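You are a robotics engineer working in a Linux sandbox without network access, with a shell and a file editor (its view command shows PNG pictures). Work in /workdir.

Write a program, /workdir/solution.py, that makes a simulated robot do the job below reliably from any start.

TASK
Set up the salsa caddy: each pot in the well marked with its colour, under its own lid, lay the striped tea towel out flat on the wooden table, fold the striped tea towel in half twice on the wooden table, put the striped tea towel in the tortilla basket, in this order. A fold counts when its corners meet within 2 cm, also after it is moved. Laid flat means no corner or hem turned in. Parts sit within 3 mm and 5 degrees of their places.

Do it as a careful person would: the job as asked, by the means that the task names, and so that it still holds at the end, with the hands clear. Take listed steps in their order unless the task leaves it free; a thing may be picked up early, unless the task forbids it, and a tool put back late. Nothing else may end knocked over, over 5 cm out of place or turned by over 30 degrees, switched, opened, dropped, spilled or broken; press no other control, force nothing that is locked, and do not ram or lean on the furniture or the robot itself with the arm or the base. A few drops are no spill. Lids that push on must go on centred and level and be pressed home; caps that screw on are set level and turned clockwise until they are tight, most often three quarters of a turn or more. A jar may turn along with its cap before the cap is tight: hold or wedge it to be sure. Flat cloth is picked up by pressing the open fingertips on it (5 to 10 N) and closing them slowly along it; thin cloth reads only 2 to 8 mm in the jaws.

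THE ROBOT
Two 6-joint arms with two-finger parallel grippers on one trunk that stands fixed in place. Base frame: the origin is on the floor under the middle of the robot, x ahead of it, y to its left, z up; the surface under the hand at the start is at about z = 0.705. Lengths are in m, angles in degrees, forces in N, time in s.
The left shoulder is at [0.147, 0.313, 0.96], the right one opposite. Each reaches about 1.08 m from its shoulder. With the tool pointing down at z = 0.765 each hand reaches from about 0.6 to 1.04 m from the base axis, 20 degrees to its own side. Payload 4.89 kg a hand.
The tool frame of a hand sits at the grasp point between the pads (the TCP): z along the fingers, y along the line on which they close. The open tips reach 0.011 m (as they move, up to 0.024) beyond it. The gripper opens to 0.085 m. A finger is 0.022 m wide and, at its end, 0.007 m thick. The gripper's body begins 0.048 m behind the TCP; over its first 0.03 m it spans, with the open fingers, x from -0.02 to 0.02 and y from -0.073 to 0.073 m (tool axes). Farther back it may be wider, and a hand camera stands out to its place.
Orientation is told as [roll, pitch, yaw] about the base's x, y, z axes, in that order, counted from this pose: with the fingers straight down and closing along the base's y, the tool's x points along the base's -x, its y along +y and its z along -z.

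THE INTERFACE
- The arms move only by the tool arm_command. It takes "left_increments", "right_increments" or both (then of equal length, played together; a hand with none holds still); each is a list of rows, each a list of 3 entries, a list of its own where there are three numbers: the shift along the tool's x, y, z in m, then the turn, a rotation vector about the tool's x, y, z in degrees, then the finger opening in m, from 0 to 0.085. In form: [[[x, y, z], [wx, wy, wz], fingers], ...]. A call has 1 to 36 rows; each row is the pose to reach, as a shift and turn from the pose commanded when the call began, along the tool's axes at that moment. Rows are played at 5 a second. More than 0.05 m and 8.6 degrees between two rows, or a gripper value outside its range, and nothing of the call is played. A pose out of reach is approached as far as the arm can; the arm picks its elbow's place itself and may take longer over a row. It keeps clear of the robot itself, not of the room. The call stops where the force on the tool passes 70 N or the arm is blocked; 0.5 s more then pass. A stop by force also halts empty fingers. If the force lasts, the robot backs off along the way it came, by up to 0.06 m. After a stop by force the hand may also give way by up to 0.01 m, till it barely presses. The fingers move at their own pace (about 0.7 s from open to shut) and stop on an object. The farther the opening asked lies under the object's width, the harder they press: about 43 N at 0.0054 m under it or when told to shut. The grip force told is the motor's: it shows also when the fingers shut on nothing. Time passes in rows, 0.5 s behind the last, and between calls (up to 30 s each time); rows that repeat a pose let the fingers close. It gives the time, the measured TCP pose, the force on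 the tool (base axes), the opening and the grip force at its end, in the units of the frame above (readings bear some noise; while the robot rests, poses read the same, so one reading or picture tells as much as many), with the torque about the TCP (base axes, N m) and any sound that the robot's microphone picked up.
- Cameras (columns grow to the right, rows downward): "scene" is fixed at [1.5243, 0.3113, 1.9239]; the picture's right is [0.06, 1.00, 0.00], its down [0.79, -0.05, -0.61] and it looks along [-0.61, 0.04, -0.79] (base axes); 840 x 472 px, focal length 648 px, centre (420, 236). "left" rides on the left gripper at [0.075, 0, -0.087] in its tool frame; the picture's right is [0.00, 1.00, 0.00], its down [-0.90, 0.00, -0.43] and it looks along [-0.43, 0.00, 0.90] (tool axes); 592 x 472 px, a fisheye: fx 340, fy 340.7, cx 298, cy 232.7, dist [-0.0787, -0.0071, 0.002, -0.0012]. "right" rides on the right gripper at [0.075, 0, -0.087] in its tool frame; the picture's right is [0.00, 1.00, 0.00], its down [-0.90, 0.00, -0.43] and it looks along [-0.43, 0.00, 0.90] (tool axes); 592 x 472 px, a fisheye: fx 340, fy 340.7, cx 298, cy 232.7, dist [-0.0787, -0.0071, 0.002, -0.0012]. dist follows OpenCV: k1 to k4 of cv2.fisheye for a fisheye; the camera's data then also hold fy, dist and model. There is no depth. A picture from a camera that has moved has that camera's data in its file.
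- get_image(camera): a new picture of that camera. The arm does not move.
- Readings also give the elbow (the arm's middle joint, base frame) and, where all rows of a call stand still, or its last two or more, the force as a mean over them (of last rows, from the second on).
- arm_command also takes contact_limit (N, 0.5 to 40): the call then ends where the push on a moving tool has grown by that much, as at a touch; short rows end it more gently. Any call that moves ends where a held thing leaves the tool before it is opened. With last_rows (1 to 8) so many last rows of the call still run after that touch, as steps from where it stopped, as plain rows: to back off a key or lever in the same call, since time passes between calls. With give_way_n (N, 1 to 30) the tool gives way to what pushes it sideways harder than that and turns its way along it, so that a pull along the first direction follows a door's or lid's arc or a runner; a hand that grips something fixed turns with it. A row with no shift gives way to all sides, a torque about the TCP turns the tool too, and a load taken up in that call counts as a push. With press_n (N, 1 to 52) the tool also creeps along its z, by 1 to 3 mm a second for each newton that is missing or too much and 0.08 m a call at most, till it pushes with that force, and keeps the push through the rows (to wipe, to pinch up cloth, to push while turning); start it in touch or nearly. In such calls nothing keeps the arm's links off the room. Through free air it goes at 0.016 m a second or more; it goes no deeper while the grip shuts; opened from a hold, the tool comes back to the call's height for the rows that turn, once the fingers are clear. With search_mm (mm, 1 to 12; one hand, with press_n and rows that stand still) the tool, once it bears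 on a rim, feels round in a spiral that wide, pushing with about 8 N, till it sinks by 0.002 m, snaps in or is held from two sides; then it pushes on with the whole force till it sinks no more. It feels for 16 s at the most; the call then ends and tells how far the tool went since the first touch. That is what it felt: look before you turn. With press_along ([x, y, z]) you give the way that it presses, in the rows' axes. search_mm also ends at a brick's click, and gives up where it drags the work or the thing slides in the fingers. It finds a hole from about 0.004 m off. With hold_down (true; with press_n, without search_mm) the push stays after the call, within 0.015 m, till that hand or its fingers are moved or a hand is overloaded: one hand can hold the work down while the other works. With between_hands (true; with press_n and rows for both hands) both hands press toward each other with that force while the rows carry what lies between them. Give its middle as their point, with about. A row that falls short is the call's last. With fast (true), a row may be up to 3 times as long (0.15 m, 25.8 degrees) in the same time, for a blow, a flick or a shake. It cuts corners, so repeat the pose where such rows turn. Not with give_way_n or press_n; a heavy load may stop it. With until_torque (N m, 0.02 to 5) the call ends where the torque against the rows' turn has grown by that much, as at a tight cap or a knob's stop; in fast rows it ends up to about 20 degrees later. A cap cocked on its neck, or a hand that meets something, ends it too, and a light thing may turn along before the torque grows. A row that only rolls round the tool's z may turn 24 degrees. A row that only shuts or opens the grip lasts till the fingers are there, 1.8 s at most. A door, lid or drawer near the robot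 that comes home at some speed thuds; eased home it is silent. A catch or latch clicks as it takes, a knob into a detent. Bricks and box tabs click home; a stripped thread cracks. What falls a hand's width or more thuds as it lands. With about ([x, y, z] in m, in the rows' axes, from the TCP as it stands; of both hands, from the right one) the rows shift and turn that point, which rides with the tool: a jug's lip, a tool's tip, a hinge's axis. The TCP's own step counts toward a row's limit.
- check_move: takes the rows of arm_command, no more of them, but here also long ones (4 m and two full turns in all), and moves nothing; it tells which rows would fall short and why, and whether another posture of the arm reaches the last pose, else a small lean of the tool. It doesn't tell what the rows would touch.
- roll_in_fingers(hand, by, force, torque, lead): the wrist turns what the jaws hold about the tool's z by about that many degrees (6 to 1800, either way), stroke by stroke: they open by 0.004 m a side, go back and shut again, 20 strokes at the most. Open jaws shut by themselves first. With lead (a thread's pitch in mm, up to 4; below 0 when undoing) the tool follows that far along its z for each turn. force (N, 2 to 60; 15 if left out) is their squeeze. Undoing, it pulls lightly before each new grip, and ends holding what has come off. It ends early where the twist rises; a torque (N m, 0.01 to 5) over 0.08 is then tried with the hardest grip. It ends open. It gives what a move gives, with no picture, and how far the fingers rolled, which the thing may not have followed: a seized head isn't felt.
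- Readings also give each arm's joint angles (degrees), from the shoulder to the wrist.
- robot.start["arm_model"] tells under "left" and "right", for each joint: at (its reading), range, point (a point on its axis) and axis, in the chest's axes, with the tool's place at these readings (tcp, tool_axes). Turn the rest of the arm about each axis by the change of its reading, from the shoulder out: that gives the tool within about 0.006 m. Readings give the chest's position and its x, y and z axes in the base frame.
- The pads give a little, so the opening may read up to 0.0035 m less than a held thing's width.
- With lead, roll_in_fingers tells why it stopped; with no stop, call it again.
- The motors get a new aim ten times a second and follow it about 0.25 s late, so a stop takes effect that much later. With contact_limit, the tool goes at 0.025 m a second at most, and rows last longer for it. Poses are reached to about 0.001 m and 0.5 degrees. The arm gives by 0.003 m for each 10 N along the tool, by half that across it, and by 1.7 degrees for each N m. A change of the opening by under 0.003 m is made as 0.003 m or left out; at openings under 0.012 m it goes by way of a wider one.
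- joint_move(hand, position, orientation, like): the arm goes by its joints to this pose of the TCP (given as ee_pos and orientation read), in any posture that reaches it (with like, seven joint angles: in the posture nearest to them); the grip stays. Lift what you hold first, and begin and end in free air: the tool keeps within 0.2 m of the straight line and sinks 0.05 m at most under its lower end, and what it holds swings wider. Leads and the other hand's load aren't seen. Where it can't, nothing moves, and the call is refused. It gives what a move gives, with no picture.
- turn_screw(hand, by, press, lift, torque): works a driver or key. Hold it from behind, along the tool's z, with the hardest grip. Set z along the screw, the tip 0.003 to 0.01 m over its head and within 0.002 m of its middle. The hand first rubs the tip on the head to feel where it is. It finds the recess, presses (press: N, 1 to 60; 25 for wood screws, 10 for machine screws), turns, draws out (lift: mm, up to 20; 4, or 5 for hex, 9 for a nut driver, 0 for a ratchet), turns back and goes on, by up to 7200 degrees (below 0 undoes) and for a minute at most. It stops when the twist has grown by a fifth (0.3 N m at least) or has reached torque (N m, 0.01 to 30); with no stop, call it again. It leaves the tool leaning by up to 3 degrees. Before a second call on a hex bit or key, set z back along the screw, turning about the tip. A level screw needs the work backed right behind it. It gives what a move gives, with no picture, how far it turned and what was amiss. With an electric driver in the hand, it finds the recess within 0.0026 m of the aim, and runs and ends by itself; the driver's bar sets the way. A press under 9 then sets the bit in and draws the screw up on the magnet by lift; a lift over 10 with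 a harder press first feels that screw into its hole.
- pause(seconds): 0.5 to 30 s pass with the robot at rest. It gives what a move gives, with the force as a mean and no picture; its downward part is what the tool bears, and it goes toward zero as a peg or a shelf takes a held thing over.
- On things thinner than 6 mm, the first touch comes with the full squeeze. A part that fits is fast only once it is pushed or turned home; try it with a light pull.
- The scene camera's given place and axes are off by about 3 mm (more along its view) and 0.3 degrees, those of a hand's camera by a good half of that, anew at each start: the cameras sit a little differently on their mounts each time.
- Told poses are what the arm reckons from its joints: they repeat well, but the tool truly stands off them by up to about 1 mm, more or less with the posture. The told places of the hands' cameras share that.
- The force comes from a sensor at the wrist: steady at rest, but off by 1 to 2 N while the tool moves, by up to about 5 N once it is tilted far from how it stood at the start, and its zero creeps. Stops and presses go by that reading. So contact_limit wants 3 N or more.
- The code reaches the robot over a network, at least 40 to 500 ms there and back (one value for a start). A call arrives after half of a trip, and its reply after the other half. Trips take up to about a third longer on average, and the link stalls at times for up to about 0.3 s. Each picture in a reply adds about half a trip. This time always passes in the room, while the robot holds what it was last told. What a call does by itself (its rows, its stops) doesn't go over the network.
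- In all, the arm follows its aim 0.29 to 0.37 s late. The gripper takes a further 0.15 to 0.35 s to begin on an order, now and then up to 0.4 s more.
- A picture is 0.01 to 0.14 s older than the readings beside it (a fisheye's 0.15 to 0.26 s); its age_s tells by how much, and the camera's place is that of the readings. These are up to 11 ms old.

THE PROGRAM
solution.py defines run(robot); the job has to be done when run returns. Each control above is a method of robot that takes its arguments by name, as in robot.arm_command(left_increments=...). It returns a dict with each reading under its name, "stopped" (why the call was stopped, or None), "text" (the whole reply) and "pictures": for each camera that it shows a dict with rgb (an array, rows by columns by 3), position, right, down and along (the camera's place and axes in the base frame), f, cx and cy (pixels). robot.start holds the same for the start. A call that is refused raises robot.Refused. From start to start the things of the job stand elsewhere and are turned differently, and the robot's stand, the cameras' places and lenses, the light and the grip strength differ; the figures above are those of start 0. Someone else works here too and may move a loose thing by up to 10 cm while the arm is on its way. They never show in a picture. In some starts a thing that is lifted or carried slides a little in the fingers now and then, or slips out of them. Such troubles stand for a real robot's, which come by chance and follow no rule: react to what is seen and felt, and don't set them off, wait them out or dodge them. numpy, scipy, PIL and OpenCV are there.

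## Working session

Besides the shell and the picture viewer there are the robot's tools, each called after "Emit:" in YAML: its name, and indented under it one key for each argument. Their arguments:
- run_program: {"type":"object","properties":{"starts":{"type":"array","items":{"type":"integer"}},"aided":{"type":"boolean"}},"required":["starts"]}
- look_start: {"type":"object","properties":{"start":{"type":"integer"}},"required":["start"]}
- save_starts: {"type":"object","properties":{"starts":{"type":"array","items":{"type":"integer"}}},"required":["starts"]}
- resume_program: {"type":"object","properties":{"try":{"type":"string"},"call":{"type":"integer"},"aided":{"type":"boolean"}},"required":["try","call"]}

Start 0 reads:
t: 0.0
left_ee_pos: [0.425, 0.5446, 1.0395]
left_orientation: [0.0, 0.0, 0.0]
left_ft_force: [0.0, 0.0, 0.0]
left_moment: [0.0, 0.0, 0.0]
left_opening: 0.0853
left_grasp_force: 0.0
left_joint angles: [-39.2, -16.5, 0.0, 119.2, 102.6, 90.0, -39.2]
left_elbow: [-0.029, 0.3379, 1.367]
right_ee_pos: [0.559, 0.04, 0.9634]
right_orientation: [0.0, -0.1, 0.0]
right_ft_force: [0.0, 0.0, 0.0]
right_moment: [0.0, 0.0, 0.0]
right_opening: 0.0853
right_grasp_force: 0.0
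right_joint angles: [31.3, 27.4, 0.0, 82.2, 109.8, 90.0, 31.3]
right_elbow: [0.2239, -0.3119, 1.337]
chest position: [0.0, -0.0001, 0.9601]
chest axes: [[1.0, 0.0, 0.0], [0.0, 1.0, 0.0], [0.0, 0.0, 1.0]]
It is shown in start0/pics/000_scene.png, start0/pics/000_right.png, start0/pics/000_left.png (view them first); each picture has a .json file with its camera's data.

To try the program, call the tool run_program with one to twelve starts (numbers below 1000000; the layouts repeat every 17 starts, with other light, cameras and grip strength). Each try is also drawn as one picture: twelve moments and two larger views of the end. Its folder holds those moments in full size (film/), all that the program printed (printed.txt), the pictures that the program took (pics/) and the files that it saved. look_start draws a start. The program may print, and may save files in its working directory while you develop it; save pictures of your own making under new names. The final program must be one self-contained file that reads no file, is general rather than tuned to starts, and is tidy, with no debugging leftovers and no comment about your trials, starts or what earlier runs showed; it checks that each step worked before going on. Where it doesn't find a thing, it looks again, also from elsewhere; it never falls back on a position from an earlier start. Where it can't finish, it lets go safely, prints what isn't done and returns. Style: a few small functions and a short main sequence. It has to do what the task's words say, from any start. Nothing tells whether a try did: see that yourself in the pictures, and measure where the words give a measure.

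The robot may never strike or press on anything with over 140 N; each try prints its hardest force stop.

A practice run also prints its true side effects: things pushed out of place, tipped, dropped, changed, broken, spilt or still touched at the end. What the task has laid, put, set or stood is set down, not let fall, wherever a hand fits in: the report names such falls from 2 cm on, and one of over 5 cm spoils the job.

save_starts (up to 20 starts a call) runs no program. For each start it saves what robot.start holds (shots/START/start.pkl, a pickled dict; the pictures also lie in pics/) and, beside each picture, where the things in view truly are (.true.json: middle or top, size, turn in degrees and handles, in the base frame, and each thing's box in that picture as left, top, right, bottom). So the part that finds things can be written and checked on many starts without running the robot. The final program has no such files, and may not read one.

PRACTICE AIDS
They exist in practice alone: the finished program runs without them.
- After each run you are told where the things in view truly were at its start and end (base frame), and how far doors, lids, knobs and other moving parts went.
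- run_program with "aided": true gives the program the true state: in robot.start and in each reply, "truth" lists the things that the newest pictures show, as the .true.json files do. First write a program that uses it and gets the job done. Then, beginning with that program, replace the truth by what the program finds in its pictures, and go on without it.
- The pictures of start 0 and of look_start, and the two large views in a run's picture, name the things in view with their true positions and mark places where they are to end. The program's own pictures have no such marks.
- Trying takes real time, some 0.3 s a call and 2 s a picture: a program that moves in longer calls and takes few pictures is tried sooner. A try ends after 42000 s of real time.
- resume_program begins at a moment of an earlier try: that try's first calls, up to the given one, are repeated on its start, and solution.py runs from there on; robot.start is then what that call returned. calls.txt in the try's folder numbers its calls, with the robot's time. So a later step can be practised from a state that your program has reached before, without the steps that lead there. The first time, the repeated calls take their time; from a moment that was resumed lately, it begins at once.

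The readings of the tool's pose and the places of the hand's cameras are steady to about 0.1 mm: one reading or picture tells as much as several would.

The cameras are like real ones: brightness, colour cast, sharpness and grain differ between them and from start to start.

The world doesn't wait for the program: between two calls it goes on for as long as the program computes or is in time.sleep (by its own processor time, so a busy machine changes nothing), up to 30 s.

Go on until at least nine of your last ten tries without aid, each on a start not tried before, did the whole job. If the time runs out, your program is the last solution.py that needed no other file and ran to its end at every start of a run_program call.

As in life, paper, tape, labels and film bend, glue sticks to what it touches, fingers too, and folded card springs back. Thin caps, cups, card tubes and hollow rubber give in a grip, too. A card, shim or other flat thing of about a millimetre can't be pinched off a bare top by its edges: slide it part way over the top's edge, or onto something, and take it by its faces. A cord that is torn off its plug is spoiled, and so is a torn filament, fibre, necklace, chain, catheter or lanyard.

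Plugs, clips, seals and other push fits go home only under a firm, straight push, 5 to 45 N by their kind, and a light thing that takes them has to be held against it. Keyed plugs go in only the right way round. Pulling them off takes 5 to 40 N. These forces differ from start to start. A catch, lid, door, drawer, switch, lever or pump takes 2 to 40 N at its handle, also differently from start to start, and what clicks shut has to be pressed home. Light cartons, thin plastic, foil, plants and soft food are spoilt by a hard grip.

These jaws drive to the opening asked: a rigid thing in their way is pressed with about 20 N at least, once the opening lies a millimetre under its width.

```bash
cd /workdir; ls -laR . | head -50; cat start0/pics/*.json; nproc; free -g; python3 -c "import sys, numpy, scipy, cv2; print(sys.version, numpy.__version__, scipy.__version__, cv2.__version__)"
```

```text
.:
total 16
drwxr-xr-x  4 agent agent 4096 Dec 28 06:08 .
drwxr-xr-x 22 root  root  4096 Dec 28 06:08 ..
drwxr-xr-x  2 agent agent 4096 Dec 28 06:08 pics
drwxr-xr-x  3 agent agent 4096 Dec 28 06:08 start0

./pics:
total 8
drwxr-xr-x 2 agent agent 4096 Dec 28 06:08 .
drwxr-xr-x 4 agent agent 4096 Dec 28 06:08 ..

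./start0:
total 12
drwxr-xr-x 3 agent agent 4096 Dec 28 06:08 .
drwxr-xr-x 4 agent agent 4096 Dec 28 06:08 ..
drwxr-xr-x 2 agent agent 4096 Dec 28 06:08 pics

./start0/pics:
total 1512
drwxr-xr-x 2 agent agent   4096 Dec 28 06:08 .
drwxr-xr-x 3 agent agent   4096 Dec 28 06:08 ..
-rw-r--r-- 1 agent agent    273 Jan  1  1970 000_left.json
-rw-r--r-- 1 agent agent 442019 Jan  1  1970 000_left.png
-rw-r--r-- 1 agent agent    271 Jan  1  1970 000_right.json
-rw-r--r-- 1 agent agent 385102 Jan  1  1970 000_right.png
-rw-r--r-- 1 agent agent    195 Jan  1  1970 000_scene.json
-rw-r--r-- 1 agent agent 694527 Jan  1  1970 000_scene.png
{"position": [0.3498, 0.5452, 1.1266], "right": [0.0005, 1.0, -0.0006], "down": [0.9031, -0.0002, 0.4295], "along": [0.4295, -0.0007, -0.9031], "f": 340.0, "cx": 298.0, "cy": 232.7, "fy": 340.7, "dist": [-0.0787, -0.0071, 0.002, -0.0012], "model": "fisheye", "age_s": 0.16}{"position": [0.484, 0.0401, 1.0505], "right": [0.0003, 1.0, 0.0003], "down": [0.9022, -0.0004, 0.4313], "along": [0.4313, 0.0002, -0.9022], "f": 340.0, "cx": 298.0, "cy": 232.7, "fy": 340.7, "dist": [-0.0787, -0.0071, 0.002, -0.0012], "model": "fisheye", "age_s": 0.239}{"position": [1.5243, 0.3113, 1.9239], "right": [0.061, 0.9981, 0.0], "down": [0.7902, -0.0483, -0.6109], "along": [-0.6098, 0.0373, -0.7917], "f": 648.4, "cx": 420.0, "cy": 236.0, "age_s": 0.04}2
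               total        used        free      shared  buff/cache   available
Mem:               3           0           3           0           0           3
Swap:              0           0           0
3.13.15 (main, Aug  5 2026, 12:25:43) [GCC 15.3.0] 2.3.5 1.16.1 4.12.0
```

View /workdir/start0/pics/000_scene.png

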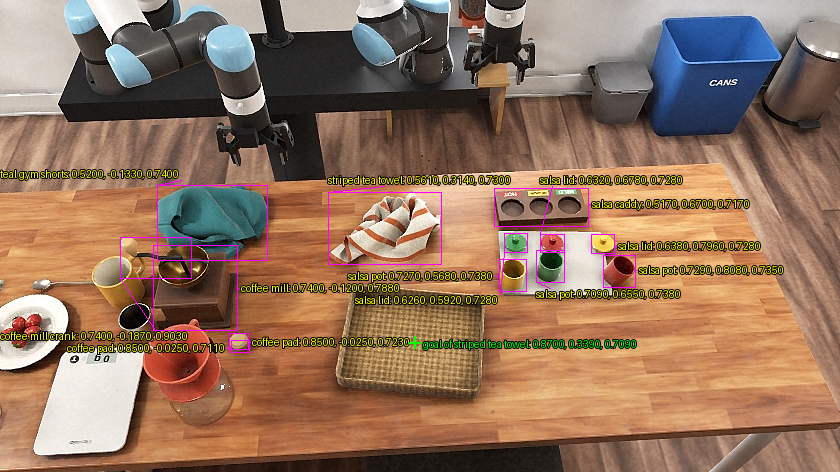

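View /workdir/start0/pics/000_right.png

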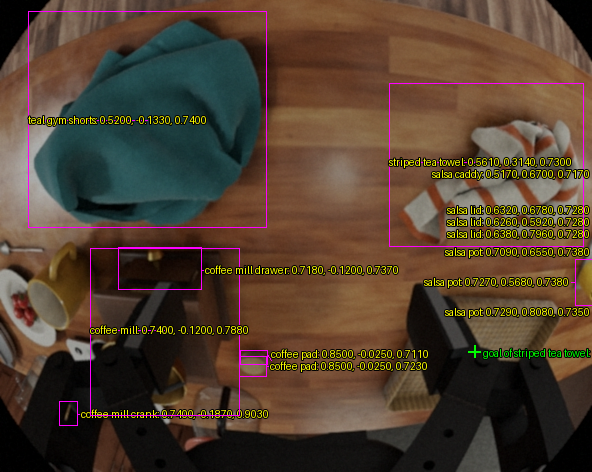

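View /workdir/start0/pics/000_left.png

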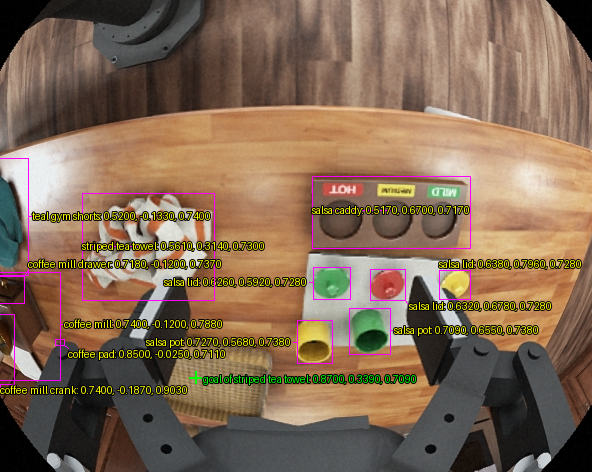

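Emit:
save_starts:
  starts: [0,1,2,3,4,5,6,7,8,9,10,11,12,13,14,15,16]

```text
shots/0: start.pkl, pics/000_scene.true.json, pics/000_right.true.json, pics/000_left.true.json
shots/1: start.pkl, pics/000_scene.true.json, pics/000_right.true.json, pics/000_left.true.json
shots/2: start.pkl, pics/000_scene.true.json, pics/000_right.true.json, pics/000_left.true.json
shots/3: start.pkl, pics/000_scene.true.json, pics/000_right.true.json, pics/000_left.true.json
shots/4: start.pkl, pics/000_scene.true.json, pics/000_right.true.json, pics/000_left.true.json
shots/5: start.pkl, pics/000_scene.true.json, pics/000_right.true.json, pics/000_left.true.json
shots/6: start.pkl, pics/000_scene.true.json, pics/000_right.true.json, pics/000_left.true.json
shots/7: start.pkl, pics/000_scene.true.json, pics/000_right.true.json, pics/000_left.true.json
shots/8: start.pkl, pics/000_scene.true.json, pics/000_right.true.json, pics/000_left.true.json
shots/9: start.pkl, pics/000_scene.true.json, pics/000_right.true.json, pics/000_left.true.json
shots/10: start.pkl, pics/000_scene.true.json, pics/000_right.true.json, pics/000_left.true.json
shots/11: start.pkl, pics/000_scene.true.json, pics/000_right.true.json, pics/000_left.true.json
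shots/12: start.pkl, pics/000_scene.true.json, pics/000_right.true.json, pics/000_left.true.json
shots/13: start.pkl, pics/000_scene.true.json, pics/000_right.true.json, pics/000_left.true.json
shots/14: start.pkl, pics/000_scene.true.json, pics/000_right.true.json, pics/000_left.true.json
shots/15: start.pkl, pics/000_scene.true.json, pics/000_right.true.json, pics/000_left.true.json
shots/16: start.pkl, pics/000_scene.true.json, pics/000_right.true.json, pics/000_left.true.json
```

```bash
cd /workdir; ls -R shots/0; cat shots/0/pics/000_scene.true.json; python3 -c "
import pickle
s=pickle.load(open('shots/0/start.pkl','rb'))
for k,v in s.items():
    if k=='pictures':
        for c,p in v.items(): print(c,{a:(b if a!='rgb' else b.shape) for a,b in p.items()})
    else: print(k,v)
"
```

```text
shots/0:
pics
start.pkl

shots/0/pics:
000_left.json
000_left.png
000_left.true.json
000_right.json
000_right.png
000_right.true.json
000_scene.json
000_scene.png
000_scene.true.json
{"time_s": 0.0, "things": [{"name": "salsa pot", "centre": [0.709, 0.655, 0.738], "size": [0.054, 0.054, 0.048], "yaw": 2.0, "tilt": 0, "foot_top_z": [0.714, 0.762], "box": [536, 250, 564, 282]}, {"name": "salsa lid", "centre": [0.626, 0.592, 0.728], "size": [0.054, 0.054, 0.029], "yaw": -94.0, "tilt": 0, "foot_top_z": [0.714, 0.743], "box": [504, 233, 527, 252]}, {"name": "salsa pot", "centre": [0.727, 0.568, 0.738], "size": [0.054, 0.054, 0.048], "yaw": 96.0, "tilt": 0, "foot_top_z": [0.714, 0.762], "box": [499, 259, 526, 291]}, {"name": "salsa lid", "centre": [0.638, 0.796, 0.728], "size": [0.054, 0.054, 0.029], "yaw": -56.0, "tilt": 0, "foot_top_z": [0.714, 0.743], "box": [591, 234, 614, 253]}, {"name": "salsa pot", "centre": [0.729, 0.808, 0.735], "size": [0.054, 0.054, 0.048], "yaw": -21.0,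 "tilt": 15, "foot_top_z": [0.703, 0.767], "box": [603, 255, 635, 287]}, {"name": "salsa lid", "centre": [0.632, 0.678, 0.728], "size": [0.054, 0.054, 0.029], "yaw": -94.0, "tilt": 0, "foot_top_z": [0.714, 0.743], "box": [540, 234, 564, 252]}, {"name": "striped tea towel", "centre": [0.561, 0.314, 0.73], "corners": [[0.52, 0.426, 0.706], [0.48, 0.351, 0.746], [0.626, 0.153, 0.706], [0.654, 0.326, 0.706]], "top_z": 0.783, "own_corners": [[0.536, 0.28, 0.706], [0.52, 0.426, 0.706], [0.589, 0.386, 0.706], [0.626, 0.153, 0.706]], "lies_open": 0.23, "box": [328, 192, 441, 264]}, {"name": "wooden table", "top": [0.736, 0.014, 0.705], "size": [0.7, 2.319], "yaw": 0.0}, {"name": "tortilla basket", "top": [0.87, 0.339, 0.709], "size": [0.278, 0.214], "yaw": -99.0}, {"name": "teal gym shorts", "centre": [0.52, -0.133, 0.74], "corners": [[0.569, -0.012, 0.707], [0.441, -0.014, 0.709], [0.48, -0.248, 0.706], [0.61, -0.202, 0.748]], "top_z": 0.827, "own_corners": [[0.569, -0.144, 0.706], [0.564, -0.027, 0.706], [0.453, -0.014, 0.71], [0.43, -0.162, 0.707]], "lies_open": 0.18, "neck": [0.499, -0.056, 0.706], "box": [157, 185, 267, 260]}, {"name": "coffee mill crank", "centre": [0.74, -0.187, 0.903], "handles": [[0.74, -0.205, 0.921]], "moves": "turns", "axis": [0.0, 0.0, -1.0], "pivot": [0.74, -0.12, 0.875], "now": 0.0, "shut_open": [0.0, 360.0], "box": [120, 237, 191, 278]}, {"name": "coffee mill", "centre": [0.74, -0.12, 0.788], "size": [0.14, 0.14, 0.166], "yaw": -90.0, "tilt": 0, "foot_top_z": [0.705, 0.871], "box": [153, 245, 237, 330]}, {"name": "coffee mill drawer", "centre": [0.718, -0.12, 0.737], "handles": [[0.659, -0.12, 0.742]], "moves": "slides", "axis": [-1.0, 0.0, 0.0], "now": 0.0, "shut_open": [0.0, 0.075]}, {"name": "salsa caddy", "centre": [0.517, 0.67, 0.717], "size":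 [0.215, 0.094, 0.024], "yaw": -90.0, "tilt": 0, "foot_top_z": [0.705, 0.729], "box": [494, 188, 588, 226]}, {"name": "coffee pad", "centre": [0.85, -0.025, 0.723], "size": [0.039, 0.039, 0.012], "yaw": 0.0, "tilt": 0, "foot_top_z": [0.717, 0.729], "box": [229, 333, 248, 349]}, {"name": "coffee pad", "centre": [0.85, -0.025, 0.711], "size": [0.039, 0.039, 0.012], "yaw": 0.0, "tilt": 0, "foot_top_z": [0.705, 0.717], "box": [231, 340, 249, 352]}]}stopped None
text t: 0.0
left_ee_pos: [0.425, 0.5446, 1.0395]
left_orientation: [0.0, 0.0, 0.0]
left_ft_force: [0.0, 0.0, 0.0]
left_moment: [0.0, 0.0, 0.0]
left_opening: 0.0853
left_grasp_force: 0.0
left_joint angles: [-39.2, -16.5, 0.0, 119.2, 102.6, 90.0, -39.2]
left_elbow: [-0.029, 0.3379, 1.367]
right_ee_pos: [0.559, 0.04, 0.9634]
right_orientation: [0.0, -0.1, 0.0]
right_ft_force: [0.0, 0.0, 0.0]
right_moment: [0.0, 0.0, 0.0]
right_opening: 0.0853
right_grasp_force: 0.0
right_joint angles: [31.3, 27.4, 0.0, 82.2, 109.8, 90.0, 31.3]
right_elbow: [0.2239, -0.3119, 1.337]
chest position: [0.0, -0.0001, 0.9601]
chest axes: [[1.0, 0.0, 0.0], [0.0, 1.0, 0.0], [0.0, 0.0, 1.0]]
t 0.0
left_ee_pos [0.425, 0.5446, 1.0395]
left_orientation [0.0, 0.0, 0.0]
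left_ft_force [0.0, 0.0, 0.0]
left_moment [0.0, 0.0, 0.0]
left_opening 0.0853
left_grasp_force 0.0
left_joint angles [-39.2, -16.5, 0.0, 119.2, 102.6, 90.0, -39.2]
left_elbow [-0.029, 0.3379, 1.367]
right_ee_pos [0.559, 0.04, 0.9634]
right_orientation [0.0, -0.1, 0.0]
right_ft_force [0.0, 0.0, 0.0]
right_moment [0.0, 0.0, 0.0]
right_opening 0.0853
right_grasp_force 0.0
right_joint angles [31.3, 27.4, 0.0, 82.2, 109.8, 90.0, 31.3]
right_elbow [0.2239, -0.3119, 1.337]
chest position [0.0, -0.0001, 0.9601]
chest axes [[1.0, 0.0, 0.0], [0.0, 1.0, 0.0], [0.0, 0.0, 1.0]]
scene {'position': array([1.5243, 0.3113, 1.9239]), 'right': array([0.061 , 0.9981, 0.    ]), 'down': array([ 0.7902, -0.0483, -0.6109]), 'along': array([-0.6098,  0.0373, -0.7917]), 'f': 648.4, 'cx': 420.0, 'cy': 236.0, 'age_s': 0.04, 'rgb': (472, 840, 3)}
right {'position': array([0.484 , 0.0401, 1.0505]), 'right': array([3.e-04, 1.e+00, 3.e-04]), 'down': array([ 9.022e-01, -4.000e-04,  4.313e-01]), 'along': array([ 4.313e-01,  2.000e-04, -9.022e-01]), 'f': 340.0, 'cx': 298.0, 'cy': 232.7, 'fy': 340.7, 'dist': array([-0.0787, -0.0071,  0.002 , -0.0012]), 'model': 'fisheye', 'age_s': 0.239, 'rgb': (472, 592, 3)}
left {'position': array([0.3498, 0.5452, 1.1266]), 'right': array([ 5.e-04,  1.e+00, -6.e-04]), 'down': array([ 9.031e-01, -2.000e-04,  4.295e-01]), 'along': array([ 4.295e-01, -7.000e-04, -9.031e-01]), 'f': 340.0, 'cx': 298.0, 'cy': 232.7, 'fy': 340.7, 'dist': array([-0.0787, -0.0071,  0.002 , -0.0012]), 'model': 'fisheye', 'age_s': 0.16, 'rgb': (472, 592, 3)}
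arm_model {'left': {'at': [-39.17, -16.53, 0.0, 119.18, 102.63, 90.0, -39.16], 'range': [[-170.0, 170.0], [-95.0, 112.0], [0.0, 0.0], [2.0, 164.0], [-66.0, 273.0], [-170.0, 170.0], [-175.0, 175.0]], 'point': [[0.06, 0.42, 0.0], [0.1472, 0.313, 0.0], [0.1472, 0.313, 0.0], [-0.0293, 0.3382, 0.4074], [0.2672, 0.5798, 0.3216], [0.3474, 0.4813, 0.3216], [0.4249, 0.5445, 0.2216]], 'axis': [[0.0, 0.0, -1.0], [-0.6317, 0.7752, 0.0], [0.0, 0.0, 0.0], [-0.6317, 0.7752, 0.0], [0.6317, -0.7752, 0.0], [0.7752, 0.6317, -0.0003], [0.0003, 0.0002, 1.0]], 'slides': [False, False, False, False, False, False, False], 'tcp': [0.4249, 0.5445, 0.0795], 'tool_axes': [[-1.0, -0.0002, 0.0003], [-0.0002, 1.0, -0.0002], [-0.0003, -0.0002, -1.0]]}, 'right': {'at': [31.29, 27.44, 0.0, 82.25, 109.8, 90.02, 31.26], 'range': [[-170.0, 170.0], [-95.0, 112.0], [0.0, 0.0], [2.0, 164.0], [-66.0, 273.0], [-170.0, 170.0], [-175.0, 175.0]], 'point': [[0.06, -0.42, 0.0], [-0.0117, -0.3021, 0.0], [-0.0117, -0.3021, 0.0], [0.2237, -0.3123, 0.3772], [0.5391, -0.1206, 0.2451], [0.4732, -0.0121, 0.2451], [0.5588, 0.0399, 0.1453]], 'axis': [[0.0, 0.0, 1.0], [-0.5193, 0.8546, 0.0], [0.0, 0.0, 0.0], [-0.5193, 0.8546, 0.0], [0.5193, -0.8546, 0.0], [-0.8546, -0.5193, -0.0019], [0.0018, 0.0007, -1.0]], 'slides': [False, False, False, False, False, False, False], 'tcp': [0.5591, 0.04, 0.0033], 'tool_axes': [[-1.0, -0.0004, -0.0018], [-0.0004, 1.0, 0.0007], [0.0018, 0.0007, -1.0]]}}
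```

```bash
cd /workdir; mkdir -p viz; cat > montage.py <<'E'
import pickle, numpy as np, cv2
ims=[]
for i in range(17):
    s=pickle.load(open(f'shots/{i}/start.pkl','rb'))
    im=s['pictures']['scene']['rgb'][:,:,::-1].copy()
    cv2.putText(im,str(i),(10,30),0,1,(0,255,255),2)
    ims.append(im)
ims.append(np.zeros_like(ims[0]))
for k in range(3):
    g=ims[k*6:k*6+6]
    cv2.imwrite(f'viz/scenes{k}.png',np.vstack([np.hstack(g[j*2:j*2+2]) for j in range(3)]))
E
python3 montage.py
```

```text
(no output)
```

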